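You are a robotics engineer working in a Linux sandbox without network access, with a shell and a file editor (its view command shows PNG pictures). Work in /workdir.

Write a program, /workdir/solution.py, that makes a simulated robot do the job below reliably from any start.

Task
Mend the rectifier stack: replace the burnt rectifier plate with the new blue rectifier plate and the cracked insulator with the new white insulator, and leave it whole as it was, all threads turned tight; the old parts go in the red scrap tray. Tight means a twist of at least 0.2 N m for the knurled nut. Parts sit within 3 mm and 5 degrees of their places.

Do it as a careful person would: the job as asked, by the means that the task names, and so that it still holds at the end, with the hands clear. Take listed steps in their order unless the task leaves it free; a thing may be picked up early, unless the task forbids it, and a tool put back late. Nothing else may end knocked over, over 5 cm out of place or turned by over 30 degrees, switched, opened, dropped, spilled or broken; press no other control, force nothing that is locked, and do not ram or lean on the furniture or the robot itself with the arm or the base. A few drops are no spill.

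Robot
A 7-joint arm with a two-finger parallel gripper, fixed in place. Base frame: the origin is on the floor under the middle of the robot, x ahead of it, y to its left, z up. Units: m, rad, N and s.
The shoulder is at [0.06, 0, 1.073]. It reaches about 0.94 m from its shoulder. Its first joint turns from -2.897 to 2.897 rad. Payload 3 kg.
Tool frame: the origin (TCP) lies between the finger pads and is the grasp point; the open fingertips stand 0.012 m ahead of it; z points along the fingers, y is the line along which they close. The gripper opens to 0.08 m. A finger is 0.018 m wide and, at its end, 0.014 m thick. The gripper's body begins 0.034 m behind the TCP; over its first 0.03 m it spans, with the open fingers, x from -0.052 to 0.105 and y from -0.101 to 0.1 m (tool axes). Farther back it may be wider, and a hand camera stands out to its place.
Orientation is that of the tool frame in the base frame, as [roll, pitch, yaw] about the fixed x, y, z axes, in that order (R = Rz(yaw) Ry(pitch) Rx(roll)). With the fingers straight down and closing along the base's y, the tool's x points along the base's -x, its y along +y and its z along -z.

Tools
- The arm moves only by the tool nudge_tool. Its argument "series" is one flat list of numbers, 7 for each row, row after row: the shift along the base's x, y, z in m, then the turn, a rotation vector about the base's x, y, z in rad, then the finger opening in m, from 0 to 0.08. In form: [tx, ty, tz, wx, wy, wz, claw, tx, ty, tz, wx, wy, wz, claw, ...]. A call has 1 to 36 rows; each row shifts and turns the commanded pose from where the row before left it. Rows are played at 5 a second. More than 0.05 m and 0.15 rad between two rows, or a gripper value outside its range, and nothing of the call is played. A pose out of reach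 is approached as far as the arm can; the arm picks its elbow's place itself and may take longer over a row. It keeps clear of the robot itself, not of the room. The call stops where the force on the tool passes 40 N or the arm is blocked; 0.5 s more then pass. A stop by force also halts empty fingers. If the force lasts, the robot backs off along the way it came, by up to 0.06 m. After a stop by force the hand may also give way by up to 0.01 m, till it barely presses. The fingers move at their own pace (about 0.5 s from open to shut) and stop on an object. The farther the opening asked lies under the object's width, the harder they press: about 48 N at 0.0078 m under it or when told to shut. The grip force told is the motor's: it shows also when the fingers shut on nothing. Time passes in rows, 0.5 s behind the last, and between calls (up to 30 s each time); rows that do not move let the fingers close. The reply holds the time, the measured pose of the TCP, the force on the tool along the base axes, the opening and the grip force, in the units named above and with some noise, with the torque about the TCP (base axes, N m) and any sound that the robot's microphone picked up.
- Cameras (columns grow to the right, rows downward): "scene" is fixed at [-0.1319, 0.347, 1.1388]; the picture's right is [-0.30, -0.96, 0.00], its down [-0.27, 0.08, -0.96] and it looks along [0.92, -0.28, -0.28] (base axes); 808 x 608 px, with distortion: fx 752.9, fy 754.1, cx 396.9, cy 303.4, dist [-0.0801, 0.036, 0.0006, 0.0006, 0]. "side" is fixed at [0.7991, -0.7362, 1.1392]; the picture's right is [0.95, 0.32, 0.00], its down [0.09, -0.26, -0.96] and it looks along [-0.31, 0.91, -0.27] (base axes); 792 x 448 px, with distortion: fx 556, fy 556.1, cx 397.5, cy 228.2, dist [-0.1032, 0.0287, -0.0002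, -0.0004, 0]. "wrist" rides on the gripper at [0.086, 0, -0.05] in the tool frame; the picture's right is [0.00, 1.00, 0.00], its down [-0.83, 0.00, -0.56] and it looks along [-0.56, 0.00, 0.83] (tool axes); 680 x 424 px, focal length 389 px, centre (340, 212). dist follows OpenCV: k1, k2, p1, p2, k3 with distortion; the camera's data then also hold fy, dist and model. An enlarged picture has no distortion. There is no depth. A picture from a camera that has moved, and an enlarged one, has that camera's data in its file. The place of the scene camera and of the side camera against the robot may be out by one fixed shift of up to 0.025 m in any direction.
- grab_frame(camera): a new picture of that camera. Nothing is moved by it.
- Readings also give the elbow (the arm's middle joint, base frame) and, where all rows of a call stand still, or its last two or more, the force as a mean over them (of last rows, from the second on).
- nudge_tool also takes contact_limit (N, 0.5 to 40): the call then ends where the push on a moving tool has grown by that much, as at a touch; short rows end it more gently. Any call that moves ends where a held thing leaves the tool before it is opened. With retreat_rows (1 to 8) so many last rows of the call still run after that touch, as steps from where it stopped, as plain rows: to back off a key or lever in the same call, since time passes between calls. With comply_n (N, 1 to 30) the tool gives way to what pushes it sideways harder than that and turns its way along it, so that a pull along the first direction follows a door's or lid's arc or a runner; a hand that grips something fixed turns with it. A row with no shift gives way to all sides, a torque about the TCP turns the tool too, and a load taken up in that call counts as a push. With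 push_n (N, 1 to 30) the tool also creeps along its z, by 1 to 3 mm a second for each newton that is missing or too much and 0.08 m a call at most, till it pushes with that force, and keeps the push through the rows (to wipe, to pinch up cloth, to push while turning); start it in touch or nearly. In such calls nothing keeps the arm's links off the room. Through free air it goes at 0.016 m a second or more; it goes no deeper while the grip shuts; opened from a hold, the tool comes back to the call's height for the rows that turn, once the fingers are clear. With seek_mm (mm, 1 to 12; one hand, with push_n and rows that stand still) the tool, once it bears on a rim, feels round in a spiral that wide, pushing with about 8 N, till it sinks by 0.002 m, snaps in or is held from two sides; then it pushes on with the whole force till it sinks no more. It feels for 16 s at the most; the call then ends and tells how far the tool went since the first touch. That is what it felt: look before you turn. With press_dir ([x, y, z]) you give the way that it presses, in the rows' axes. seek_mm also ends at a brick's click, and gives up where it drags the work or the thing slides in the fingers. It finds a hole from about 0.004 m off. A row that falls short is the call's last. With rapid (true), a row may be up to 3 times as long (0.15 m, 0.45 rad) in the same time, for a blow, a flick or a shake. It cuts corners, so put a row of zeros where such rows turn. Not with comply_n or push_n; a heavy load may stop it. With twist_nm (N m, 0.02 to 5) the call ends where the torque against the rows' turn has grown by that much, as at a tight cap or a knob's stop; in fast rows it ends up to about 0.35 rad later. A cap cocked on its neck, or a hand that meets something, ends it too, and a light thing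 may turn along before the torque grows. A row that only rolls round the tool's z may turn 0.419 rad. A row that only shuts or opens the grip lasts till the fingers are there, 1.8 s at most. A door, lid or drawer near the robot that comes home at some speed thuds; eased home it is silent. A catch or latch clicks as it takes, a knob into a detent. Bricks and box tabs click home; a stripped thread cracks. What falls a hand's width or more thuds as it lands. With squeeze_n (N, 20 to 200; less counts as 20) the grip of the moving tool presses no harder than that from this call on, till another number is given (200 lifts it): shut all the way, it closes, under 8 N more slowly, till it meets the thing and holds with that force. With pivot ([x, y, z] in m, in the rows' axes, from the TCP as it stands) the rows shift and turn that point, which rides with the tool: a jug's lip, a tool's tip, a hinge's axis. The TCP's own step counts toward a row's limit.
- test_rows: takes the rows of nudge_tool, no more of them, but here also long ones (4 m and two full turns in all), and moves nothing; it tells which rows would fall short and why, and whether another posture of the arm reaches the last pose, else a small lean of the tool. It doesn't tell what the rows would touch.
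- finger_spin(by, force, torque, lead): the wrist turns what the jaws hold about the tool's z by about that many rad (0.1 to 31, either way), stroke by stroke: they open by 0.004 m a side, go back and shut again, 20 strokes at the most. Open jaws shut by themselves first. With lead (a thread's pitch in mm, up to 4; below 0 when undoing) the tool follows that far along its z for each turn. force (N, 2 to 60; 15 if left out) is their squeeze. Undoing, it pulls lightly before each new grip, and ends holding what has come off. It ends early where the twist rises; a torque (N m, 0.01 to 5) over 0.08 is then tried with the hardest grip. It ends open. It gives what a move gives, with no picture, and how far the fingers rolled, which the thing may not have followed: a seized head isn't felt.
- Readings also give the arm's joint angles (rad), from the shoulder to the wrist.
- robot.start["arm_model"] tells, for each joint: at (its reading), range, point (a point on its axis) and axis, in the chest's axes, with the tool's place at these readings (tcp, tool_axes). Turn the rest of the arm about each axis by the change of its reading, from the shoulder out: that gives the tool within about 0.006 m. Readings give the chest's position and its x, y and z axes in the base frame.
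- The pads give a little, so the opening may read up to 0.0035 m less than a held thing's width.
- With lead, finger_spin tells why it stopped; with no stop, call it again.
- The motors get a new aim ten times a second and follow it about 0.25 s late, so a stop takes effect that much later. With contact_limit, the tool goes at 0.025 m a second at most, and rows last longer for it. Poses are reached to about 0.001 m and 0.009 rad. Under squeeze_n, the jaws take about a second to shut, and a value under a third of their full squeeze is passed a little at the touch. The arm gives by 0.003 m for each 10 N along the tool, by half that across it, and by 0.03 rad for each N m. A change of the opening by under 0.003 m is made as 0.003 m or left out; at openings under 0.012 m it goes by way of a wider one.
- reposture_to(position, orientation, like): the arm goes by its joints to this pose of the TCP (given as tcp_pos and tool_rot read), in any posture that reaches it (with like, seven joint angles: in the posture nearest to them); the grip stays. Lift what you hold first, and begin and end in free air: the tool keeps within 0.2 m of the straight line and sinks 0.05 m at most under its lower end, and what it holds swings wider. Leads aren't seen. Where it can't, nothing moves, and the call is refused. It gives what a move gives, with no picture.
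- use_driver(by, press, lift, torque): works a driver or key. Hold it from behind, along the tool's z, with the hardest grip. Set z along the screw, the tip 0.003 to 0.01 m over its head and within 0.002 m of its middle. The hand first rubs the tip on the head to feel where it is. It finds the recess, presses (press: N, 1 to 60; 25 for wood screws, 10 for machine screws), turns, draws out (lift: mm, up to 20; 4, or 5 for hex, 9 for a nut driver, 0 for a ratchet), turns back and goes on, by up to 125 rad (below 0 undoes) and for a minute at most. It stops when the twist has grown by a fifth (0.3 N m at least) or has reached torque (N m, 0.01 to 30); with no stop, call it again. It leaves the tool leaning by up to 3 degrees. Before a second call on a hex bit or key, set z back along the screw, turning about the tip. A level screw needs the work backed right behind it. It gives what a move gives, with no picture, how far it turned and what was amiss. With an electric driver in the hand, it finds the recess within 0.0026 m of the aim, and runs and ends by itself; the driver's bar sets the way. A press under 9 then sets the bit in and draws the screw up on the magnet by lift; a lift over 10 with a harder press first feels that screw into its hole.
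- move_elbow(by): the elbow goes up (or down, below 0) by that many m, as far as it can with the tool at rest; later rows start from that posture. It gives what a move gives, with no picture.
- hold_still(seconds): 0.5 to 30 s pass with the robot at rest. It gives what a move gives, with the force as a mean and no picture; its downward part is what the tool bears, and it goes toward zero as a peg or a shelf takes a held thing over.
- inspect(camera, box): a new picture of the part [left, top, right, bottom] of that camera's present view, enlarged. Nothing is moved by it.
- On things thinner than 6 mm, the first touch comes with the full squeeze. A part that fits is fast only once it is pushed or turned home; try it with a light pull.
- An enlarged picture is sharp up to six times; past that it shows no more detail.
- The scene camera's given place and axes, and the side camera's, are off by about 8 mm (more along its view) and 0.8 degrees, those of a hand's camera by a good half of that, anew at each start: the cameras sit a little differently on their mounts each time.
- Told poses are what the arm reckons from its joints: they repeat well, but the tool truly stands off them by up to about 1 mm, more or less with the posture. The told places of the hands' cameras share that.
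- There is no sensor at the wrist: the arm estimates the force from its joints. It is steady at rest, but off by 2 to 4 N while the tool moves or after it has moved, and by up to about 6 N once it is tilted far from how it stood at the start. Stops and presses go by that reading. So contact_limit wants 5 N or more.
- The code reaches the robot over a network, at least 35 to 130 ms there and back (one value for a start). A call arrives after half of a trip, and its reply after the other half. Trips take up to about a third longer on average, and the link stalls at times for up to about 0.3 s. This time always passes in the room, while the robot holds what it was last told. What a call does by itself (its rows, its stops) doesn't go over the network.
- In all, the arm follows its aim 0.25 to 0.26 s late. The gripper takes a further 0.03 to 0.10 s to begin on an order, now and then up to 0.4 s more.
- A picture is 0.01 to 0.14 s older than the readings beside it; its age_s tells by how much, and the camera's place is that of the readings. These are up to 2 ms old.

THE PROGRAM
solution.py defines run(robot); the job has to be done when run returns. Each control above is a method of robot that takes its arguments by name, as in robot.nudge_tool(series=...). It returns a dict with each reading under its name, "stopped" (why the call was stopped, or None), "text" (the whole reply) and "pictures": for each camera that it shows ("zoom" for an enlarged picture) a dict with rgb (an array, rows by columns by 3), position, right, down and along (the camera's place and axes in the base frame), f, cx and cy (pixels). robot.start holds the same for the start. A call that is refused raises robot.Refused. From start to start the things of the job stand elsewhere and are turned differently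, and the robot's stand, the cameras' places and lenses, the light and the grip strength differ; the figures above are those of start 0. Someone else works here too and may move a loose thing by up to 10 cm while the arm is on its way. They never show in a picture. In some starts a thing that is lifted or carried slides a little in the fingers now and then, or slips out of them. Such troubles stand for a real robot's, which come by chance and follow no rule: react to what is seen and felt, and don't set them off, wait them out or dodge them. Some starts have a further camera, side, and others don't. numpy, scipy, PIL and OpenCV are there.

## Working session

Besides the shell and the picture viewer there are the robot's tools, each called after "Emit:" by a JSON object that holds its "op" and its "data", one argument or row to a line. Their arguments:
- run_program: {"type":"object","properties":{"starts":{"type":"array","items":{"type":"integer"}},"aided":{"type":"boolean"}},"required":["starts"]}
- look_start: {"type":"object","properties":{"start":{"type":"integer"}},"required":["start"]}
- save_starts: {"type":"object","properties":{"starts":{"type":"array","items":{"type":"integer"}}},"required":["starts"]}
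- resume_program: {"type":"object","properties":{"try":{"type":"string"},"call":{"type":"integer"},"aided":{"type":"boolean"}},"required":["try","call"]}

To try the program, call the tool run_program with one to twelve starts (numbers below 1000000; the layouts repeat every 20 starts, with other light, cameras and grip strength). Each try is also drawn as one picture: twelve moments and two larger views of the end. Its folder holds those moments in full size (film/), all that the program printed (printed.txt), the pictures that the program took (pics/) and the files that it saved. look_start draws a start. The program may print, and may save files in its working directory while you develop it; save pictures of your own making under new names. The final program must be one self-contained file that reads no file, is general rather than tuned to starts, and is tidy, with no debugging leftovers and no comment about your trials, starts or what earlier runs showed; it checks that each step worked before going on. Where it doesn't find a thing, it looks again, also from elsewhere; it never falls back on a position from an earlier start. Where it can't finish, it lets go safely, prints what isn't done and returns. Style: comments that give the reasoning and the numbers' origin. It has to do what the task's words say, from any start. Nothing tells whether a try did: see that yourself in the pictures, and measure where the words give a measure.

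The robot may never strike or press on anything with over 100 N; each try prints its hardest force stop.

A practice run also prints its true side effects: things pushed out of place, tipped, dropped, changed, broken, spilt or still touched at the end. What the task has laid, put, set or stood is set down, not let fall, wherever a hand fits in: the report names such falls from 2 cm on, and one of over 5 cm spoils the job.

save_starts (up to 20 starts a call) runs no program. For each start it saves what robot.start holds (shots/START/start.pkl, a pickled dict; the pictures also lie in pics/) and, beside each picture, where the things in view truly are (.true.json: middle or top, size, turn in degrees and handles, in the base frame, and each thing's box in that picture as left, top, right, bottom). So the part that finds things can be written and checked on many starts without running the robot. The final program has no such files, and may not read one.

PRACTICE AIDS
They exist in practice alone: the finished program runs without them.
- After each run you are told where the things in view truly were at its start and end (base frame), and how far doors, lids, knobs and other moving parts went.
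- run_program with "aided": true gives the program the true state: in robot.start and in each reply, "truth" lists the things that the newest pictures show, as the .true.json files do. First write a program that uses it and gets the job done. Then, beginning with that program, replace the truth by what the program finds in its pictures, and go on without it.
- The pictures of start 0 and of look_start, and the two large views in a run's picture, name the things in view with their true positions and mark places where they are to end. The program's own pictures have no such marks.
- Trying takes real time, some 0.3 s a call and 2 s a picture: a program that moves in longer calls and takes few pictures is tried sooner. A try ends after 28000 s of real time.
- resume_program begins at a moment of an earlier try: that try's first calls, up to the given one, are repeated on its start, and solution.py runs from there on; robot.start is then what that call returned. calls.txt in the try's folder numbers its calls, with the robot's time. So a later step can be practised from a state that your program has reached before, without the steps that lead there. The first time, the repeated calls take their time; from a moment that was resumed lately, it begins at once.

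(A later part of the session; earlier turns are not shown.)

Emit:
{"op": "run_program", "data": {
  "starts": [0,1,5,6,7,11],
  "aided": true
}}

```text
start 0: the program ran to its end; ended at 43 s after 35 calls; force stops 0; side effects: none; picture: runs/008_start0/film.png
truly, at the start (base frame, m): black terminal lug middle [0.701, 0.114, 0.772], turned -135.0 degrees; blue rectifier plate middle [0.711, 0.124, 0.78], turned -45.0 degrees; copper spacer middle [0.711, 0.124, 0.789], turned -45.0 degrees; blue rectifier plate middle [0.711, 0.124, 0.797], turned -45.0 degrees; copper spacer middle [0.711, 0.124, 0.806], turned -45.0 degrees; blue rectifier plate middle [0.603, -0.027, 0.744], turned -74.0 degrees; copper spacer middle [0.711, 0.124, 0.823], turned -45.0 degrees; blue rectifier plate middle [0.711, 0.124, 0.831], turned -45.0 degrees; red terminal lug middle [0.701, 0.114, 0.84], turned -135.0 degrees; white insulator middle [0.519, 0.23, 0.744], turned -104.0 degrees; knurled nut middle [0.711, 0.124, 0.859], turned -45.0 degrees; burnt rectifier plate middle [0.711, 0.124, 0.814], turned -45.0 degrees; cracked insulator middle [0.711, 0.124, 0.848], turned -45.0 degrees; scrap top [0.799, 0.007, 0.744], turned -45.0 degrees
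truly, at the end (base frame, m): black terminal lug middle [0.701, 0.114, 0.772], turned -135.0 degrees; blue rectifier plate middle [0.711, 0.124, 0.78], turned -45.0 degrees; copper spacer middle [0.711, 0.124, 0.789], turned -45.0 degrees; blue rectifier plate middle [0.711, 0.124, 0.797], turned -45.0 degrees; copper spacer middle [0.711, 0.124, 0.806], turned -45.0 degrees; blue rectifier plate middle [0.603, -0.027, 0.744], turned -74.0 degrees; copper spacer middle [0.711, 0.124, 0.823], turned -45.0 degrees; blue rectifier plate middle [0.711, 0.124, 0.831], turned -45.0 degrees; red terminal lug middle [0.701, 0.114, 0.84], turned -135.0 degrees; white insulator middle [0.519, 0.23, 0.744], turned -104.0 degrees; knurled nut middle [0.711, 0.124, 0.859], turned -45.0 degrees; burnt rectifier plate middle [0.711, 0.124, 0.814], turned -45.0 degrees; cracked insulator middle [0.711, 0.124, 0.848], turned -45.0 degrees; scrap top [0.799, 0.007, 0.744], turned -45.0 degrees; grey power unit middle [0.682, 0.152, 0.802], turned -45.0 degrees; leaflet middle [0.835, 0.283, 0.873], turned -45.0 degrees
420] 0.0014
>6 t12/15 11r d(38.1 117.9 -114.2) w1.19 -> (690.6 153.0 957.2) r(0.009 -0.304 -0.963) F(2 -1 0.3) T0.06 g79.9/0 
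>7 grab_frame
>8 inspect
>9 t15/18 8r d(21.8 -31.8 1.0) w-0.80 -> (712.7 120.2 958.6) r(-0.008 0.002 -1.761) F(1 1 1.9) T0.00 g79.9/0 
>10 grab_frame
>11 inspect
>12 t17/20 8r d(-38.3 -24.1 -0.4) w-0.80 -> (674.1 96.1 958.6) r(0.009 0.349 -2.559) F(0 -0 0.6) T0.11 g79.9/0 
>13 grab_frame
>14 inspect
>15 t20/22 9r d(38.3 25.1 -0.4) w-0.90 -> (712.5 122.6 958.1) r(-0.002 -0.004 2.829) F(1 1 1.5) T-0.01 g79.9/0 
>16 grab_frame
>17 inspect
  # mount [1.59 -1.69 7.07 1.97 8.29 -11.10] [244 83 139 223 125 69 135 179 79 161 62 112 116 135 100] 0.3594
  # sketch [0.7102 0.1241 0.8389] 0.0004
  # nut [0.7115 0.1241 0.8669] 0.3844 [0.6100 0.5099 0.5807 0.4954]
  # nut [0.7114 0.1241 0.8671] 0.3339 [0.6401 0.5811 0.6731 0.5872]
  # unit yaw 45.25 0.4203
  # lug yaw 45.75 0.5399
  # leaflet [[0.0044 -0.8679 0.4968] 0.0871]
  # wood [0.3029 -0.4132]
>18 t28/35 10r d(-158.9 -157.7 115.0) w1.10 -> (552.8 -36.7 1072.7) r(-0.008 0.005 -2.353) F(-1 0 1.2) T0.06 g79.9/0 
>19 grab_frame
  # tray [0.1754 0.1047]
  # tray at [0.8044 0.0091 0.7406] 45.00
>20 t29/37 1r d(0.8 1.6 0.4) w0.00 -> (554.3 -34.9 1073.9) r(0.005 0.000 -2.347) F(-0 -0 1.7) T0.06 g79.9/0 
>21 grab_frame
>22 inspect
  # confirm new blue plate [0.6043 -0.0260 0.7496] [0.6375 -0.0151 0.0000] 0.8566 [-0.8543 0.4783]
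>23 t30/39 1r d(-0.7 -0.2 -0.8) w-0.00 -> (553.1 -34.9 1072.5) r(0.005 0.000 -2.358) F(0 -2 3.2) T-0.03 g79.9/0 
>24 grab_frame
>25 inspect
  # confirm white insulator [0.5190 0.2285 0.7486] [0.0358 0.8785 0.0000] 0.8064 [-0.1581 0.1830]
=== call 25 [('knurled nut', 'park')]
>26 t33/42 8r d(172.4 173.2 -162.6) w0.01 -> (726.2 138.4 910.5) r(-0.002 -0.005 -2.353) F(0 -0 1.7) T0.05 g79.9/0 
>27 inspect
  # stack plate [0.03 -0.05 95.30] 0.3363
>28 t35/44 7r d(-137.4 -138.0 162.6) w0.00 -> (588.7 0.1 1071.9) r(-0.000 0.003 -2.351) F(1 -1 0.7) T0.08 g79.9/0 
>29 grab_frame
>30 t38/46 7r d(134.0 137.6 -162.0) w-0.00 -> (722.2 138.2 910.7) r(0.000 -0.002 -2.353) F(2 -1 1.5) T0.13 g79.9/0 
>31 inspect
  # stack plate [-0.08 0.40 95.30] 0.3237
>32 t40/48 7r d(-133.4 -137.8 162.4) w0.00 -> (588.1 -1.0 1073.2) r(0.000 0.004 -2.351) F(1 -1 -0.3) T0.07 g79.9/0 
>33 grab_frame
>34 t42/51 7r d(135.4 137.6 -163.3) w-0.00 -> (723.7 137.8 909.8) r(-0.001 -0.002 -2.351) F(0 -1 2.1) T0.02 g79.9/0 
>35 inspect
  # stack plate [0.07 0.37 95.30] 0.3166
Stopped: the stack is no longer to be seen.

start 1: the program ran to its end; ended at 604 s after 399 calls; force stops 0; side effects: none; picture: runs/008_start1/film.png
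truly, at the start (base frame, m): black terminal lug middle [0.465, 0.626, 0.772], turned -90.0 degrees; blue rectifier plate middle [0.465, 0.64, 0.78], turned 0.0 degrees; copper spacer middle [0.465, 0.64, 0.789], turned 0.0 degrees; blue rectifier plate middle [0.465, 0.64, 0.797], turned 0.0 degrees; copper spacer middle [0.465, 0.64, 0.806], turned 0.0 degrees; blue rectifier plate middle [0.362, 0.446, 0.744], turned -49.0 degrees; copper spacer middle [0.465, 0.64, 0.823], turned 0.0 degrees; blue rectifier plate middle [0.465, 0.64, 0.831], turned 0.0 degrees; red terminal lug middle [0.465, 0.626, 0.84], turned -90.0 degrees; white insulator middle [0.331, 0.542, 0.744], turned -106.0 degrees; knurled nut middle [0.465, 0.64, 0.859], turned 0.0 degrees; burnt rectifier plate middle [0.465, 0.64, 0.814], turned 0.0 degrees; cracked insulator middle [0.465, 0.64, 0.848], turned 0.0 degrees; scrap top [0.61, 0.62, 0.744], turned 0.0 degrees
truly, at the end (base frame, m): black terminal lug middle [0.466, 0.624, 0.772], turned -91.0 degrees; blue rectifier plate middle [0.466, 0.638, 0.78], turned -1.0 degrees; copper spacer middle [0.466, 0.638, 0.789], turned -1.0 degrees; blue rectifier plate middle [0.466, 0.638, 0.797], turned -1.0 degrees; copper spacer middle [0.466, 0.638, 0.806], turned -1.0 degrees; blue rectifier plate middle [0.362, 0.446, 0.744], turned -49.0 degrees; copper spacer middle [0.406, 0.528, 0.744], turned -1.0 degrees; blue rectifier plate middle [0.456, 0.458, 0.744], turned -1.0 degrees; red terminal lug middle [0.536, 0.465, 0.744], turned -90.0 degrees; white insulator middle [0.331, 0.542, 0.744], turned -106.0 degrees; knurled nut middle [0.465, 0.53, 0.747], turned -105.0 degrees; burnt rectifier plate middle [0.276, 0.617, 0.744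], turned -56.0 degrees; cracked insulator middle [0.588, 0.635, 0.748], turned 70.0 degrees; scrap top [0.611, 0.621, 0.744], turned 0.0 degrees; grey power unit middle [0.426, 0.638, 0.802], turned -1.0 degrees; leaflet middle [0.438, 0.817, 0.873], turned 1.0 degrees
F(2 -1 0.3) T0.08 g66.0/0 
>380 t577/810 1r d(-0.5 0.3 0.0) w0.00 -> (273.7 618.2 754.9) r(-0.006 -0.302 -0.607) F(2 -0 0.5) T0.08 g66.0/0 
>381 t578/811 1r d(0.0 0.0 0.0) w0.00 squee=40 -> (273.7 618.2 754.9) r(-0.006 -0.302 -0.607) F(2 -0 0.5) T0.09 g52.8/31 
  # tray place burnt plate 0.3050 5.00 [[6.00 -42.00 13.00] 1.57]
>382 t580/812 4r d(0.0 0.0 136.5) w0.00 -> (274.2 617.9 891.0) r(-0.007 -0.302 -0.607) F(-0 -0 -0.6) T0.00 g52.8/31 
>383 t583/816 9r d(341.9 -35.0 0.4) w0.61 -> (614.3 583.4 890.3) r(0.001 -0.305 0.000) F(0 -1 -1.2) T0.07 g52.8/32 
>384 grab_frame
>385 t585/818 3r d(1.8 -0.5 -96.7) w-0.00 -> (617.0 582.6 794.0) r(0.006 -0.305 -0.002) F(-1 0 -0.2) T-0.05 g52.8/31 
>386 t586/820 6r d(-0.7 0.2 -29.4) w0.00 conta=6 -> (617.8 582.2 782.5) r(0.003 -0.307 -0.002) F(1 0 2.2) T-0.05 g52.8/31 stopped in row 5: TOUCH
>387 t588/822 12r d(-1.3 0.6 -17.9) w0.00 conta=6 -> (617.2 582.3 782.1) r(-0.004 -0.307 0.000) F(-0 1 2.8) T-0.09 g52.8/31 stopped in row 5: TOUCH
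Trying the burnt plate again: something is in the way under it.
  # park burnt plate [-0.1900 -0.0200 0.0000] 174
>388 t590/824 3r d(0.0 0.0 109.3) w0.00 -> (616.8 581.8 891.3) r(0.007 -0.307 -0.002) F(1 -1 -1.0) T-0.03 g52.8/31 
>389 t592/827 9r d(-343.7 35.1 0.1) w-0.00 -> (273.0 617.1 890.7) r(-0.002 -0.307 0.000) F(1 -0 -1.1) T-0.04 g52.8/31 
>390 grab_frame
>391 t594/829 3r d(0.1 -0.2 -101.1) w-0.00 -> (273.2 616.7 789.9) r(0.000 -0.307 0.000) F(-0 0 -0.6) T0.01 g52.8/31 
>392 t596/831 6r d(-0.1 0.2 -29.3) w0.00 conta=6 -> (273.4 616.8 760.2) r(0.001 -0.305 0.000) F(0 0 0.0) T-0.07 g52.8/31 
>393 t598/833 8r d(0.0 0.0 -10.6) w0.00 conta=6 -> (273.7 617.2 754.9) r(-0.002 -0.305 0.000) F(1 0 1.0) T-0.09 g52.8/30 stopped in row 8: TOUCH
>394 t599/835 4r d(0.0 0.0 -5.3) w0.00 conta=6 -> (273.5 617.0 754.8) r(-0.002 -0.305 0.000) F(1 0 1.3) T-0.06 g52.8/32 stopped in row 3: TOUCH
>395 t600/836 1r d(0.0 0.0 0.0) w0.00 -> (273.5 617.0 754.8) r(-0.002 -0.305 0.000) F(1 0 0.5) T-0.06 g59.7/0 
>396 t602/837 7r d(0.0 0.0 136.6) w0.00 -> (273.3 616.8 891.0) r(-0.002 -0.305 0.000) F(-0 -0 -1.5) T-0.05 g59.7/0 
>397 inspect
  # confirm burnt plate [0.2761 0.6161 0.7491] [0.5526 -0.8143 0.0000] 0.6855 [-0.0353 0.1890]
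>398 t603/838 1r d(0.0 0.0 0.0) w0.00 -> (273.2 617.0 890.9) r(-0.002 -0.307 0.000) F(-1 -0 -1.3) T-0.05 g65.7/0 
>399 t604/839 1r d(0.0 0.0 0.5) w0.00 -> (273.1 617.0 891.3) r(-0.003 -0.305 0.000) F(-0 0 -1.5) T-0.05 g65.7/0 
Stopped: the burnt plate could not be put in its place.

start 5: the program ran to its end; ended at 715 s after 517 calls; force stops 2, the hardest at 42 N; side effects: none; picture: runs/008_start5/film.png
truly, at the start (base frame, m): black terminal lug middle [0.526, -0.465, 0.772], turned 180.0 degrees; blue rectifier plate middle [0.54, -0.465, 0.78], turned -90.0 degrees; copper spacer middle [0.54, -0.465, 0.789], turned -90.0 degrees; blue rectifier plate middle [0.54, -0.465, 0.797], turned -90.0 degrees; copper spacer middle [0.54, -0.465, 0.806], turned -90.0 degrees; blue rectifier plate middle [0.36, -0.505, 0.744], turned 42.0 degrees; copper spacer middle [0.54, -0.465, 0.823], turned -90.0 degrees; blue rectifier plate middle [0.54, -0.465, 0.831], turned -90.0 degrees; red terminal lug middle [0.526, -0.465, 0.84], turned 180.0 degrees; white insulator middle [0.433, -0.483, 0.744], turned -161.0 degrees; knurled nut middle [0.54, -0.465, 0.859], turned -90.0 degrees; burnt rectifier plate middle [0.54, -0.465, 0.814], turned -90.0 degrees; cracked insulator middle [0.54, -0.465, 0.848], turned -90.0 degrees; scrap top [0.52, -0.61, 0.744], turned -90.0 degrees
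truly, at the end (base frame, m): black terminal lug middle [0.526, -0.466, 0.772], turned 180.0 degrees; blue rectifier plate middle [0.539, -0.466, 0.78], turned -90.0 degrees; copper spacer middle [0.539, -0.466, 0.789], turned -90.0 degrees; blue rectifier plate middle [0.539, -0.466, 0.797], turned -90.0 degrees; copper spacer middle [0.539, -0.466, 0.806], turned -90.0 degrees; blue rectifier plate middle [0.539, -0.466, 0.814], turned 41.0 degrees; copper spacer middle [0.539, -0.466, 0.823], turned -91.0 degrees; blue rectifier plate middle [0.539, -0.466, 0.831], turned -86.0 degrees; red terminal lug middle [0.526, -0.466, 0.84], turned 180.0 degrees; white insulator middle [0.539, -0.466, 0.848], turned -162.0 degrees; knurled nut middle [0.539, -0.466, 0.859], turned -60.0 degrees; burnt rectifier plate middle [0.481, -0.625, 0.748], turned 1.0 degrees; cracked insulator middle [0.555, -0.607, 0.748], turned 120.0 degrees; scrap top [0.506, -0.611, 0.744], turned -90.0 degrees; grey power unit middle [0.539, -0.426, 0.802], turned -90.0 degrees; leaflet middle [0.747, -0.45, 0.873], turned -91.0 degrees
1968 1r d(0.0 0.0 0.0) w0.00 -> (538.4 -466.1 866.8) r(-0.002 0.002 0.750) F(-0 -0 -0.2) T0.17 g34.4/0 stops so far: 2, the hardest at 42 N
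>503 t680/1970 13r d(0.0 0.0 0.0) w4.81 -> (539.3 -463.9 866.3) r(-0.000 -0.002 -0.707) F(-2 0 -0.2) T0.09 g34.4/0 stops so far: 2, the hardest at 42 N
>504 t681/1970 1r d(0.1 -0.5 1.4) w-0.02 -> (539.6 -464.3 868.0) r(0.002 0.007 -0.731) F(-0 0 0.0) T0.20 g34.4/0 stops so far: 2, the hardest at 42 N
>505 t682/1976 1r d(0.0 0.0 0.0) w0.00 squee=25 -> (539.1 -465.3 868.0) r(-0.000 0.007 -0.733) F(-2 -2 -0.2) T0.26 g24.2/22 stops so far: 2, the hardest at 42 N
>506 t690/2039 35r d(0.0 0.0 -0.8) w-4.80 twist=0.35 -> (540.0 -464.7 867.5) r(-0.002 0.004 0.752) F(3 -2 -0.5) T0.47 g23.8/24 stops so far: 2, the hardest at 42 N
>507 grab_frame
  # TRUE [[red terminal lug [0.5260 -0.4660 0.8400] 180.00 0] [knurled nut [0.5390 -0.4660 0.8590] -59.00 0]]
>508 t692/2054 1r d(0.0 0.0 0.0) w0.00 -> (539.9 -464.7 867.5) r(-0.000 0.004 0.751) F(0 0 -0.4) T0.20 g34.8/0 stops so far: 2, the hardest at 42 N
>509 t695/2056 13r d(0.0 0.0 0.0) w4.81 -> (539.4 -464.2 867.5) r(-0.002 0.003 -0.721) F(-0 0 -0.5) T0.16 g34.8/0 stops so far: 2, the hardest at 42 N
>510 t696/2062 1r d(0.0 0.0 0.0) w0.00 squee=25 -> (538.4 -465.2 867.3) r(0.004 0.007 -0.724) F(-2 -2 -0.9) T0.17 g24.4/22 stops so far: 2, the hardest at 42 N
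>511 t707/2161 35r d(0.0 0.0 -0.8) w-4.80 twist=0.35 -> (539.7 -463.9 867.4) r(-0.000 0.003 1.340) F(-0 0 -0.3) T0.37 g24.0/22 stops so far: 2, the hardest at 42 N | stopped in row 33: the torque grew by the amount asked
>512 grab_frame
  # TRUE [[red terminal lug [0.5260 -0.4660 0.8400] 180.00 0] [knurled nut [0.5390 -0.4660 0.8590] -60.00 0]]
>513 t709/2175 3r d(0.0 0.0 0.0) w0.00 -> (539.7 -463.9 867.4) r(-0.001 0.003 1.342) F(-2 1 0.8) T0.29 g23.8/22 stops so far: 2, the hardest at 42 N
>514 t710/2181 1r d(0.0 0.0 0.0) w0.00 -> (539.6 -464.0 867.4) r(-0.001 0.003 1.342) F(-1 -0 -0.3) T0.26 g30.8/0 stops so far: 2, the hardest at 42 N
>515 t712/2182 5r d(0.0 0.0 23.7) w0.00 conta=6 -> (539.6 -463.9 891.1) r(-0.001 0.003 1.342) F(0 1 -0.2) T0.23 g30.8/0 stops so far: 2, the hardest at 42 N
>516 t715/2184 15r d(19.8 -0.5 18.0) w1.80 -> (559.5 -464.6 908.8) r(-0.000 0.000 -3.142) F(-0 -0 -0.3) T0.06 g30.8/0 stops so far: 2, the hardest at 42 N
>517 inspect
  # stack plate [0.11 -1.28 95.30] 0.3970
  # stack tip [-0.60 -0.81 124.30] 0.3347
  # on stud knurled nut [0.0043 0.2523 -0.7500] 0.5994 [0.1403 -0.8836]
The stack is mended.

start 6: the program ran to its end; ended at 41 s after 35 calls; force stops 0; side effects: none; picture: runs/008_start6/film.png
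truly, at the start (base frame, m): black terminal lug middle [0.807, 0.221, 0.772], turned -135.0 degrees; blue rectifier plate middle [0.817, 0.23, 0.78], turned -45.0 degrees; copper spacer middle [0.817, 0.23, 0.789], turned -45.0 degrees; blue rectifier plate middle [0.817, 0.23, 0.797], turned -45.0 degrees; copper spacer middle [0.817, 0.23, 0.806], turned -45.0 degrees; blue rectifier plate middle [0.721, 0.156, 0.744], turned -50.0 degrees; copper spacer middle [0.817, 0.23, 0.823], turned -45.0 degrees; blue rectifier plate middle [0.817, 0.23, 0.831], turned -45.0 degrees; red terminal lug middle [0.807, 0.221, 0.84], turned -135.0 degrees; white insulator middle [0.598, 0.175, 0.744], turned -68.0 degrees; knurled nut middle [0.817, 0.23, 0.859], turned -45.0 degrees; burnt rectifier plate middle [0.817, 0.23, 0.814], turned -45.0 degrees; cracked insulator middle [0.817, 0.23, 0.848], turned -45.0 degrees; scrap top [0.905, 0.113, 0.744], turned -45.0 degrees
truly, at the end (base frame, m): black terminal lug middle [0.807, 0.221, 0.772], turned -135.0 degrees; blue rectifier plate middle [0.817, 0.23, 0.78], turned -45.0 degrees; copper spacer middle [0.817, 0.23, 0.789], turned -45.0 degrees; blue rectifier plate middle [0.817, 0.23, 0.797], turned -45.0 degrees; copper spacer middle [0.817, 0.23, 0.806], turned -45.0 degrees; blue rectifier plate middle [0.721, 0.156, 0.744], turned -50.0 degrees; copper spacer middle [0.817, 0.23, 0.823], turned -45.0 degrees; blue rectifier plate middle [0.817, 0.23, 0.831], turned -45.0 degrees; red terminal lug middle [0.807, 0.221, 0.84], turned -135.0 degrees; white insulator middle [0.598, 0.175, 0.744], turned -68.0 degrees; knurled nut middle [0.817, 0.23, 0.859], turned -45.0 degrees; burnt rectifier plate middle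 [0.817, 0.23, 0.814], turned -45.0 degrees; cracked insulator middle [0.817, 0.23, 0.848], turned -45.0 degrees; scrap top [0.905, 0.113, 0.744], turned -45.0 degrees; grey power unit middle [0.788, 0.258, 0.802], turned -45.0 degrees; red scrap tray middle [0.905, 0.113, 0.754], turned -45.0 degrees
.0018
>6 t12/13 11r d(21.2 146.1 -125.7) w1.21 -> (791.9 258.5 946.9) r(0.006 -0.302 -0.847) F(1 0 -0.1) T0.09 g80.0/0 
>7 grab_frame
>8 inspect
>9 t14/16 8r d(25.6 -29.1 -0.2) w-0.80 -> (817.5 229.6 947.5) r(-0.002 0.005 -1.655) F(0 -1 -0.9) T-0.02 g80.0/0 
>10 grab_frame
>11 inspect
>12 t16/18 8r d(-34.9 -29.3 -0.8) w-0.79 -> (781.7 199.7 946.1) r(0.002 0.347 -2.447) F(2 -2 -0.9) T0.13 g80.0/0 
>13 grab_frame
>14 inspect
>15 t19/20 9r d(35.8 29.7 0.6) w-0.90 -> (818.4 229.7 948.2) r(-0.002 0.002 2.937) F(1 -2 -0.5) T0.07 g80.0/0 
>16 grab_frame
>17 inspect
  # mount [0.05 3.29 -0.32 0.77 7.49 3.61] [204 48 81 169 105 49 112 164 79 94 41 75 90 99 81] 0.3037
  # sketch [0.8168 0.2322 0.8343] 0.0007
  # nut [0.8163 0.2307 0.8664] 0.4545 [0.7325 0.6130 0.6223 0.6311]
  # nut [0.8163 0.2307 0.8664] 0.4302 [0.7312 0.6115 0.6349 0.6334]
  # unit yaw 45.25 0.4216
  # lug yaw 45.25 0.5450
  # leaflet [[-0.0409 -0.8661 0.4982] 0.0735]
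  # wood [0.2845 -0.3568]
>18 t26/30 9r d(-160.2 -158.4 124.9) w0.99 -> (657.9 71.4 1072.7) r(0.002 0.002 -2.349) F(0 -1 -1.4) T0.00 g80.0/0 
>19 grab_frame
  # tray [0.1739 0.1047]
  # tray at [0.9088 0.1152 0.7399] 45.00
>20 t26/31 1r d(0.3 -0.1 0.4) w-0.00 -> (657.7 71.4 1073.4) r(0.002 0.000 -2.353) F(0 -2 -1.2) T-0.07 g80.0/0 
>21 grab_frame
>22 inspect
  # confirm new blue plate [0.7200 0.1565 0.7489] [0.1776 0.3284 0.0000] 0.8379 [-0.8141 0.4420]
>23 t28/33 1r d(0.5 -0.1 -0.3) w0.00 -> (658.1 71.4 1073.0) r(-0.006 -0.007 -2.352) F(0 -2 -0.7) T-0.07 g80.0/0 
>24 grab_frame
>25 inspect
  # confirm white insulator [0.5973 0.1755 0.7479] [-0.3176 0.1023 0.0000] 0.8392 [-0.1739 0.2304]
=== call 25 [('knurled nut', 'park')]
>26 t30/36 8r d(160.6 169.9 -163.8) w0.00 -> (819.5 240.9 909.2) r(0.000 -0.003 -2.353) F(0 -2 -0.7) T0.04 g80.0/0 
>27 inspect
  # stack plate [11.30 10.00 78.30] 0.3031
>28 t33/38 7r d(-126.1 -134.1 163.9) w0.00 -> (694.2 107.2 1071.8) r(0.000 0.004 -2.353) F(-0 -1 -0.8) T0.02 g80.0/0 
>29 grab_frame
>30 t36/40 5r d(27.6 48.0 -162.6) w0.00 -> (721.4 153.6 910.7) r(0.000 0.004 -2.353) F(1 -0 -0.8) T0.03 g80.0/0 
>31 inspect
  # stack plate [-109.90 -88.82 61.30] 0.2349
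>32 t38/43 5r d(-28.0 -46.8 162.4) w0.00 -> (693.2 107.8 1072.2) r(0.002 -0.005 -2.353) F(-0 -0 -1.0) T-0.08 g80.0/0 
>33 grab_frame
>34 t41/45 5r d(28.4 48.0 -163.0) w0.00 -> (721.5 155.2 910.4) r(0.001 0.003 -2.354) F(1 -2 -2.7) T-0.08 g80.0/0 
>35 inspect
  # stack plate [-109.72 -88.55 61.30] 0.2273
Stopped: the stack is no longer to be seen.

start 7: the program ran to its end; ended at 42 s after 35 calls; force stops 0; side effects: none; picture: runs/008_start7/film.png
truly, at the start (base frame, m): black terminal lug middle [0.701, 0.114, 0.772], turned -135.0 degrees; blue rectifier plate middle [0.711, 0.124, 0.78], turned -45.0 degrees; copper spacer middle [0.711, 0.124, 0.789], turned -45.0 degrees; blue rectifier plate middle [0.711, 0.124, 0.797], turned -45.0 degrees; copper spacer middle [0.711, 0.124, 0.806], turned -45.0 degrees; blue rectifier plate middle [0.611, 0.29, 0.744], turned -26.0 degrees; copper spacer middle [0.711, 0.124, 0.823], turned -45.0 degrees; blue rectifier plate middle [0.711, 0.124, 0.831], turned -45.0 degrees; red terminal lug middle [0.701, 0.114, 0.84], turned -135.0 degrees; white insulator middle [0.583, 0.217, 0.744], turned 16.0 degrees; knurled nut middle [0.711, 0.124, 0.859], turned -45.0 degrees; burnt rectifier plate middle [0.711, 0.124, 0.814], turned -45.0 degrees; cracked insulator middle [0.711, 0.124, 0.848], turned -45.0 degrees; scrap top [0.603, 0.063, 0.744], turned -138.0 degrees; red scrap tray middle [0.603, 0.063, 0.754], turned -138.0 degrees; grey power unit middle [0.682, 0.152, 0.802], turned -45.0 degrees
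truly, at the end (base frame, m): black terminal lug middle [0.701, 0.114, 0.772], turned -135.0 degrees; blue rectifier plate middle [0.711, 0.124, 0.78], turned -45.0 degrees; copper spacer middle [0.711, 0.124, 0.789], turned -45.0 degrees; blue rectifier plate middle [0.711, 0.124, 0.797], turned -45.0 degrees; copper spacer middle [0.711, 0.124, 0.806], turned -45.0 degrees; blue rectifier plate middle [0.611, 0.29, 0.744], turned -26.0 degrees; copper spacer middle [0.711, 0.124, 0.823], turned -45.0 degrees; blue rectifier plate middle [0.711, 0.124, 0.831], turned -45.0 degrees; red terminal lug middle [0.701, 0.114, 0.84], turned -135.0 degrees; white insulator middle [0.583, 0.217, 0.744], turned 16.0 degrees; knurled nut middle [0.711, 0.124, 0.859], turned -45.0 degrees; burnt rectifier plate middle [0.711, 0.124, 0.814], turned -45.0 degrees; cracked insulator middle [0.711, 0.124, 0.848], turned -45.0 degrees; scrap top [0.603, 0.063, 0.744], turned -138.0 degrees; grey power unit middle [0.682, 0.152, 0.802], turned -45.0 degrees; leaflet middle [0.828, 0.29, 0.873], turned -45.0 degrees
8300] 0.0006
>6 t13/16 11r d(40.8 116.9 -125.8) w1.20 -> (689.9 156.7 946.9) r(0.004 -0.302 -0.955) F(-2 1 2.0) T0.09 g80.0/0 
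>7 grab_frame
>8 inspect
>9 t16/18 8r d(22.9 -31.9 -0.7) w-0.80 -> (713.2 123.9 946.0) r(-0.004 0.000 -1.754) F(-1 0 0.0) T0.07 g80.0/0 
>10 grab_frame
>11 inspect
>12 t18/21 8r d(-38.2 -24.4 0.2) w-0.80 -> (674.5 99.4 946.3) r(0.007 0.356 -2.548) F(-2 2 0.6) T0.02 g80.0/0 
>13 grab_frame
>14 inspect
>15 t20/23 9r d(38.3 25.4 -0.1) w-0.90 -> (713.7 124.4 946.5) r(-0.002 -0.004 2.826) F(-2 0 -1.3) T0.19 g80.0/0 
>16 grab_frame
>17 inspect
  # mount [-1.58 2.76 6.73 4.21 4.97 8.46] [135 61 71 149 72 57 99 108 50 54 37 63 65 66 49] 0.4679
  # sketch [0.7130 0.1249 0.8332] 0.0012
  # nut [0.7109 0.1240 0.8662] 0.1864 [0.7243 0.6408 0.6972 0.6761]
  # nut [0.7109 0.1241 0.8663] 0.1976 [0.7245 0.6213 0.6920 0.6760]
  # unit yaw 44.75 0.4063
  # lug yaw 45.25 0.5551
  # leaflet [[0.0005 -0.8663 0.4995] 0.0886]
  # wood [0.2779 -0.2933]
>18 t28/35 10r d(-162.3 -158.4 126.5) w1.10 -> (551.4 -33.1 1072.0) r(-0.004 -0.002 -2.358) F(-1 1 0.8) T0.12 g80.0/0 
>19 grab_frame
  # tray [0.1118 0.1641]
  # tray at [0.6056 0.0669 0.7398] 131.19
>20 t28/36 1r d(0.0 -0.9 1.0) w-0.00 -> (551.8 -34.6 1073.1) r(0.004 0.000 -2.360) F(-0 2 -0.3) T0.13 g80.0/0 
>21 grab_frame
>22 inspect
  # confirm new blue plate [0.6119 0.2888 0.7488] [0.2065 -0.0631 0.0000] 0.8611 [-0.8469 0.3852]
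>23 t30/39 1r d(-0.4 0.6 -0.1) w-0.00 -> (551.0 -34.0 1073.2) r(0.006 0.001 -2.360) F(-0 1 0.7) T0.11 g80.0/0 
>24 grab_frame
>25 inspect
  # confirm white insulator [0.5839 0.2164 0.7478] [0.1782 0.5896 0.0000] 0.8327 [-0.1797 0.1358]
=== call 25 [('knurled nut', 'park')]
>26 t32/42 8r d(174.1 172.1 -164.1) w-0.00 -> (725.2 138.6 909.1) r(-0.004 -0.002 -2.360) F(-0 1 0.7) T0.12 g80.0/0 
>27 inspect
  # stack plate [-0.16 0.16 95.30] 0.3544
>28 t35/44 7r d(-138.3 -137.4 163.9) w-0.00 -> (586.2 0.8 1072.4) r(-0.004 0.002 -2.360) F(-1 1 2.0) T0.14 g80.0/0 
>29 grab_frame
>30 t37/46 8r d(27.6 252.0 -163.3) w-0.00 -> (615.2 253.7 909.9) r(-0.002 -0.002 -2.361) F(-0 -0 1.2) T0.13 g80.0/0 
>31 inspect
  # stack plate [-119.78 128.97 95.30] 0.2390
>32 t40/48 8r d(-28.3 -252.5 163.1) w0.00 -> (587.4 -0.3 1073.4) r(-0.002 0.002 -2.362) F(-0 1 2.2) T0.17 g80.0/0 
>33 grab_frame
>34 t42/51 8r d(28.6 253.4 -164.3) w0.00 -> (615.8 254.5 909.7) r(0.005 0.000 -2.362) F(0 2 0.9) T0.19 g80.0/0 
>35 inspect
  # stack plate [-119.55 128.52 95.30] 0.2591
Stopped: the stack is no longer to be seen.

start 11: the program ran to its end; ended at 555 s after 432 calls; force stops 0; side effects: none; picture: runs/008_start11/film.png
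truly, at the start (base frame, m): black terminal lug middle [0.595, 0.15, 0.772], turned -135.0 degrees; blue rectifier plate middle [0.605, 0.159, 0.78], turned -45.0 degrees; copper spacer middle [0.605, 0.159, 0.789], turned -45.0 degrees; blue rectifier plate middle [0.605, 0.159, 0.797], turned -45.0 degrees; copper spacer middle [0.605, 0.159, 0.806], turned -45.0 degrees; blue rectifier plate middle [0.508, 0.004, 0.744], turned 158.0 degrees; copper spacer middle [0.605, 0.159, 0.823], turned -45.0 degrees; blue rectifier plate middle [0.605, 0.159, 0.831], turned -45.0 degrees; red terminal lug middle [0.595, 0.15, 0.84], turned -135.0 degrees; white insulator middle [0.42, 0.233, 0.744], turned 95.0 degrees; knurled nut middle [0.605, 0.159, 0.859], turned -45.0 degrees; burnt rectifier plate middle [0.605, 0.159, 0.814], turned -45.0 degrees; cracked insulator middle [0.605, 0.159, 0.848], turned -45.0 degrees; scrap top [0.693, 0.043, 0.744], turned -45.0 degrees; grey power unit middle [0.576, 0.188, 0.802], turned -45.0 degrees; leaflet middle [0.735, 0.309, 0.873], turned -43.0 degrees
truly, at the end (base frame, m): black terminal lug middle [0.596, 0.15, 0.772], turned -135.0 degrees; blue rectifier plate middle [0.605, 0.159, 0.78], turned -44.0 degrees; copper spacer middle [0.605, 0.159, 0.789], turned -44.0 degrees; blue rectifier plate middle [0.605, 0.159, 0.797], turned -44.0 degrees; copper spacer middle [0.605, 0.159, 0.806], turned -44.0 degrees; blue rectifier plate middle [0.605, 0.159, 0.814], turned 158.0 degrees; copper spacer middle [0.605, 0.16, 0.823], turned -46.0 degrees; blue rectifier plate middle [0.605, 0.159, 0.831], turned -46.0 degrees; red terminal lug middle [0.595, 0.15, 0.84], turned -134.0 degrees; white insulator middle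 [0.605, 0.159, 0.848], turned 101.0 degrees; knurled nut middle [0.605, 0.159, 0.861], turned -119.0 degrees; burnt rectifier plate middle [0.682, 0.028, 0.748], turned -120.0 degrees; cracked insulator middle [0.737, 0.049, 0.748], turned -134.0 degrees; scrap top [0.694, 0.043, 0.744], turned -45.0 degrees; grey power unit middle [0.577, 0.188, 0.802], turned -45.0 degrees; leaflet middle [0.735, 0.309, 0.873], turned -43.0 degrees
-0.8) w-4.80 twist=0.35 -> (605.0 158.8 869.4) r(0.002 0.002 1.796) F(-1 -5 0.3) T-0.02 g23.4/24 
>411 grab_frame
  # TRUE [[red terminal lug [0.5950 0.1500 0.8400] -134.00 0] [knurled nut [0.6050 0.1590 0.8610] 66.00 0]]
>412 t531/1164 1r d(0.0 0.0 0.0) w0.00 -> (605.0 158.9 869.5) r(-0.000 0.002 1.792) F(0 0 0.5) T-0.06 g34.3/0 
>413 t534/1165 13r d(0.0 0.0 0.0) w4.82 -> (605.4 160.2 869.4) r(0.006 0.003 0.349) F(0 0 0.9) T-0.07 g34.3/0 
>414 t535/1173 1r d(0.0 0.0 0.0) w0.00 squee=25 -> (605.5 159.5 869.1) r(0.004 0.003 0.340) F(0 -2 1.3) T-0.06 g24.0/24 
>415 t539/1216 12r d(0.0 0.0 -0.8) w-4.80 twist=0.35 -> (604.0 159.2 868.8) r(0.000 0.000 -2.868) F(1 -0 0.3) T0.07 g24.0/24 stopped in row 10: the torque grew by the amount asked
>416 grab_frame
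  # TRUE [[red terminal lug [0.5950 0.1500 0.8400] -134.00 0] [knurled nut [0.6050 0.1590 0.8610] -119.00 0]]
>417 t540/1229 3r d(0.0 0.0 0.0) w0.00 -> (604.0 159.2 868.8) r(-0.000 0.000 -2.873) F(0 0 0.8) T0.06 g24.0/24 
>418 t541/1232 1r d(0.0 0.0 0.0) w0.00 -> (604.0 159.2 868.7) r(-0.000 0.000 -2.873) F(1 1 0.1) T-0.02 g31.0/0 
>419 t543/1233 5r d(0.0 0.0 22.9) w0.00 conta=6 -> (603.8 159.3 891.5) r(-0.000 0.000 -2.873) F(-1 2 0.3) T0.09 g31.0/0 
>420 t544/1234 5r d(15.2 14.7 18.1) w0.53 -> (619.2 174.0 909.6) r(0.002 -0.001 -2.346) F(-0 1 1.6) T0.18 g31.0/0 
>421 inspect
  # stack plate [11.43 5.65 78.30] 0.3647
  # stack tip [12.13 6.33 124.30] 0.2628
  # on stud knurled nut [0.77 -1.30 12.25] 0.0740 [-0.1871 0.2618]
Trying the knurled nut again: it does not sit in its place.
>422 t545/1235 1r d(0.0 0.0 0.0) w0.00 -> (619.1 173.7 909.4) r(0.002 -0.002 -2.350) F(-0 1 1.4) T0.11 g37.0/0 
>423 t546/1236 1r d(11.4 5.9 0.2) w0.00 -> (630.5 179.9 909.9) r(0.001 -0.002 -2.350) F(0 -1 1.0) T0.00 g37.0/0 
>424 inspect
  # stack plate [0.74 7.92 95.30] 0.3565
>425 t549/1237 7r d(-136.1 -138.7 162.9) w0.00 -> (494.2 40.8 1072.5) r(-0.002 0.004 -2.340) F(1 -0 0.3) T0.02 g37.0/0 
>426 grab_frame
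>427 t551/1239 6r d(111.7 120.1 -162.9) w-0.01 -> (606.5 161.9 910.9) r(-0.002 -0.005 -2.351) F(0 1 0.9) T0.15 g37.0/0 
>428 inspect
  # stack plate [-10.75 -5.42 61.30] 0.3209
>429 t553/1240 6r d(-112.1 -120.7 161.9) w0.00 -> (493.5 40.1 1072.7) r(0.002 0.005 -2.353) F(1 0 0.4) T0.02 g37.0/0 
>430 grab_frame
>431 t555/1242 6r d(111.1 120.2 -163.1) w0.01 -> (605.3 161.3 909.0) r(0.004 -0.002 -2.344) F(1 1 1.8) T-0.08 g37.0/0 
>432 inspect
  # stack plate [-10.31 -5.38 61.30] 0.3350
Stopped: the stack is no longer to be seen.
```

```bash
cd /workdir; sed 's/stops so far: [0-9]*, the hardest at [0-9]* N//; s/ r([^)]*)//; s/ w-\?0.00//; s/conta=6 //' runs/008_start5/printed.txt > v/p5.txt; grep -n "===\|Trying\|passed its" v/p5.txt; awk '/=== call.*new blue/,/=== call.*upper blue plate., .stack/' v/p5.txt | cut -c1-250
```

```text
42:=== call 25 [('knurled nut', 'park')]
120:=== call 95 [('cracked insulator', 'scrap')]
154:=== call 115 [('red terminal lug', 'park')]
179:=== call 131 [('upper blue plate', 'park')]
203:=== call 148 [('copper spacer', 'park')]
226:=== call 164 [('burnt plate', 'scrap')]
264:=== call 190 [('new blue plate', 'stack')]
303:=== call 218 [('copper spacer', 'stack')]
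344:=== call 248 [('upper blue plate', 'stack')]
386:=== call 279 [('red terminal lug', 'stack')]
453:>336 t468/1084 1r d(0.0 0.0 -0.7) -> (539.1 -465.5 848.2) F(-5 4 4.0) T0.02 g20.4/39  | stopped in row 1: the force on the tool passed its limit at 42 N (the readings are from after the stop)
467:Trying the red terminal lug again: its tab does not point the way it did.
521:>390 t526/1403 1r d(0.0 0.0 -1.2) -> (540.0 -465.4 848.2) F(-2 2 3.1) T0.18 g20.4/40  | stopped in row 1: the force on the tool passed its limit at 41 N (the readings are from after the stop)
541:=== call 405 [('white insulator', 'stack')]
588:=== call 441 [('knurled nut', 'stack')]
=== call 190 [('new blue plate', 'stack')]
  # grip yaw new blue plate 12.00 0.0000
>191 t311/641 15r d(-122.9 114.7 1.1) w-1.57 -> (360.6 -505.2 892.2) F(-1 -0 -0.1) T0.13 g59.8/0 
>192 inspect
  # confirm new blue plate [0.3603 -0.5042 0.7488] [0.0089 -0.4035 0.0000] 0.8663 [-0.8311 0.4678]
  # grip yaw new blue plate 12.00 0.0000
>193 t313/642 1r d(-0.3 1.0 -1.1) -> (360.1 -504.8 891.2) F(-0 -0 -1.2) T0.20 g65.8/0 
>194 t314/643 3r d(0.2 0.6 -92.9) -> (359.9 -504.0 797.5) F(-0 0 -0.1) T0.11 g65.8/0 
>195 inspect
  # confirm new blue plate [0.3602 -0.5043 0.7488] [-0.0879 -0.0666 0.0000] 0.8363 [-0.8014 0.4448]
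>196 t315/644 1r d(0.3 -0.3 -29.2) -> (361.1 -504.2 769.2) F(-1 -0 0.9) T-0.03 g65.8/0 
>197 t316/644 3r d(-0.8 -0.1 -11.9) -> (360.2 -504.0 757.2) F(0 0 0.7) T0.27 g65.8/0 
>198 t318/645 3r d(-0.0 -0.2 -3.9) -> (359.9 -504.1 753.4) F(0 -0 0.1) T0.22 g65.8/0 
>199 t319/646 1r d(0.0 0.0 0.0) squee=40 -> (360.0 -504.1 753.5) F(0 -1 0.1) T0.23 g51.6/40 
>200 t320/648 4r d(0.0 0.0 137.6) -> (359.4 -503.4 890.5) F(0 -1 -1.6) T0.22 g51.6/39 
>201 t322/649 6r d(200.4 39.4 18.6) w-0.01 -> (560.2 -464.5 909.2) F(-1 -1 -0.4) T0.19 g51.6/39 
>202 inspect
  # stack plate [-0.17 0.30 61.30] 0.3935
  # stack tip [-0.28 -0.16 124.30] 0.4632
>203 inspect
  # in hand new blue plate [-1.1391 0.3557 -0.5957] tilt -0.1020 0.7348
>204 t324/652 1r d(-21.0 -0.8 -22.0) -> (539.0 -465.1 887.3) F(-1 0 -0.2) T0.12 g51.6/39 
>205 t325/653 3r d(0.2 -0.1 -3.0) -> (538.9 -465.3 884.6) F(0 -0 -0.7) T0.20 g51.6/39 
>206 t326/654 3r d(0.2 0.0 -3.0) -> (538.8 -465.2 881.5) F(-0 -1 0.1) T0.15 g51.6/39 
>207 t327/655 1r d(0.3 -0.1 -1.3) -> (539.4 -465.8 879.9) F(0 -1 0.4) T0.08 g51.6/39 
>208 t329/656 3r d(-0.2 0.4 -4.0) -> (539.6 -465.9 876.1) F(-1 -1 0.1) T0.10 g51.6/39 
>209 t330/658 3r d(-0.3 0.5 -4.0) -> (539.9 -464.4 872.6) F(-0 0 -0.4) T0.07 g51.6/39 
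>210 t331/659 3r d(-0.6 -0.7 -4.0) -> (539.0 -465.6 868.9) F(0 -0 -1.7) T0.17 g51.6/39 
>211 t332/660 1r d(0.2 0.3 -1.2) -> (539.0 -465.4 867.2) F(-0 0 -1.2) T0.14 g51.6/39 
>212 t333/662 4r d(0.0 0.0 -5.0) -> (538.8 -465.5 861.7) F(-0 -1 -0.8) T0.24 g51.6/39 
>213 t336/666 9r d(0.0 0.0 -24.6) -> (538.9 -465.3 837.4) F(-0 -2 -0.7) T0.23 g51.6/40 
>214 t337/668 5r d(0.0 0.0 -6.3) -> (539.0 -465.2 831.1) F(-1 -1 -0.1) T0.16 g51.6/39 
>215 t338/669 1r d(0.0 0.0 0.0) -> (539.0 -465.2 831.2) F(-1 -1 0.1) T0.17 g59.6/0 
>216 t342/671 12r d(0.0 0.0 59.9) -> (538.6 -464.9 891.1) F(-0 -1 0.5) T0.09 g59.6/0 
>217 t342/671 1r d(20.9 0.8 18.0) -> (560.0 -464.2 908.8) F(-0 -1 -0.8) T0.01 g59.6/0 
>218 inspect
  # stack plate [-0.30 -0.27 78.30] 0.6922
  # stack tip [-0.17 -0.08 124.30] 0.2972
  # on stud new blue plate [-0.0962 0.0347 0.2500] 0.7027 [-0.8365 0.4663]
=== call 218 [('copper spacer', 'stack')]
  # grip yaw copper spacer 12.00 0.0000
>219 t345/673 5r d(-159.8 -110.1 -17.7) -> (400.5 -573.8 891.6) F(0 0 0.0) T0.15 g59.6/0 
>220 inspect
  # confirm copper spacer [0.4003 -0.5743 0.7478] [0.0928 -0.0350 0.0000] 0.7100 [0.4587 -0.5011]
  # grip yaw copper spacer 12.00 0.0000
>221 t346/674 1r d(-0.2 -0.5 -0.5) -> (399.8 -574.8 890.7) F(-0 -0 0.2) T0.12 g33.6/0 
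>222 t347/675 3r d(0.5 0.5 -92.4) -> (400.2 -574.4 798.4) F(0 -2 0.0) T0.09 g33.6/0 
>223 inspect
  # confirm copper spacer [0.4001 -0.5745 0.7478] [-0.2798 -0.2177 0.0000] 0.6932 [0.5326 -0.7412]
>224 t349/676 1r d(-0.1 -0.1 -30.1) -> (400.4 -573.8 769.2) F(-1 -1 -0.7) T0.24 g33.6/0 
>225 t350/677 3r d(-0.3 -0.6 -11.9) -> (399.5 -574.6 757.0) F(-0 -0 0.1) T0.23 g33.6/0 
>226 t351/677 3r d(0.4 0.1 -3.7) -> (400.5 -574.7 752.6) F(-2 -1 -0.5) T0.14 g33.6/0 
>227 t352/678 1r d(0.0 0.0 0.0) squee=40 -> (400.4 -574.7 752.6) F(-2 -1 0.0) T0.13 g21.0/40 
>228 t354/680 4r d(0.0 0.0 138.5) -> (399.9 -574.4 891.6) F(-0 -0 -1.0) T0.11 g21.0/39 
>229 t355/681 5r d(159.3 110.0 17.5) -> (559.9 -464.5 908.9) F(0 -1 0.1) T0.08 g21.0/40 
>230 inspect
  # stack plate [0.30 -0.11 78.30] 0.6859
  # stack tip [0.30 0.14 124.30] 0.4169
>231 inspect
  # in hand copper spacer [-0.7698 0.1234 0.4607] tilt -0.1594 0.6432
>232 t357/684 1r d(-20.5 -0.5 -22.8) -> (539.5 -465.4 886.4) F(1 -0 -0.5) T0.13 g21.0/40 
>233 t358/685 3r d(-0.1 0.3 -3.0) -> (539.5 -464.8 883.0) F(-1 -0 -0.2) T0.05 g21.0/39 
>234 t359/686 3r d(-0.1 -0.2 -3.0) -> (539.0 -465.3 879.9) F(-0 -0 0.7) T0.18 g21.0/39 
>235 t360/687 1r d(0.3 0.2 -0.8) -> (539.0 -465.2 878.7) F(-1 -1 0.1) T0.16 g21.0/39 
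>236 t361/688 3r d(0.3 0.1 -4.0) -> (539.2 -464.9 874.9) F(-1 -1 0.2) T0.14 g21.0/39 
>237 t363/690 3r d(0.2 -0.1 -4.0) -> (540.6 -464.9 871.7) F(-0 -1 -1.0) T0.20 g21.0/39 
>238 t364/691 3r d(-1.0 -0.1 -4.0) -> (539.4 -464.9 867.9) F(-0 -0 -0.4) T0.21 g21.0/40 
>239 t365/691 1r d(0.0 -0.1 -1.3) -> (539.4 -464.9 866.3) F(-0 -1 -0.5) T0.21 g21.0/40 
>240 t366/693 4r d(0.0 0.0 -5.2) -> (539.4 -465.1 860.8) F(-0 -1 0.2) T0.15 g21.0/40 
>241 t368/695 8r d(0.0 0.0 -23.7) -> (539.6 -465.5 837.2) F(-1 -0 0.0) T0.15 g21.0/39 
>242 t370/698 5r d(0.0 0.0 -6.1) -> (539.5 -465.4 831.6) F(-0 1 0.2) T0.17 g21.0/39 
>243 t371/701 1r d(0.0 0.0 -0.5) -> (539.5 -465.6 831.3) F(-1 1 2.8) T0.17 g21.0/40 
>244 t372/708 1r d(0.0 0.0 0.0) -> (539.0 -465.2 831.7) F(-1 -0 3.0) T0.14 g28.0/0 
>245 t375/712 12r d(0.0 0.0 59.4) -> (538.8 -465.4 889.7) F(0 -0 -1.3) T0.13 g28.0/0 
>246 t376/713 1r d(0.0 0.0 1.4) -> (538.7 -465.4 890.6) F(-0 -1 -1.5) T0.07 g28.0/0 
>247 t377/714 1r d(20.8 1.1 18.5) -> (559.5 -464.3 908.7) F(-1 -1 -1.3) T0.14 g28.0/0 
>248 inspect
  # stack plate [0.20 0.51 78.30] 0.4174
  # stack tip [0.05 -0.02 124.30] 0.3834
  # on stud copper spacer [-0.0357 0.1863 0.5000] 0.6040 [0.4357 -0.4857]
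=== call 248 [('upper blue plate', 'stack')]
```

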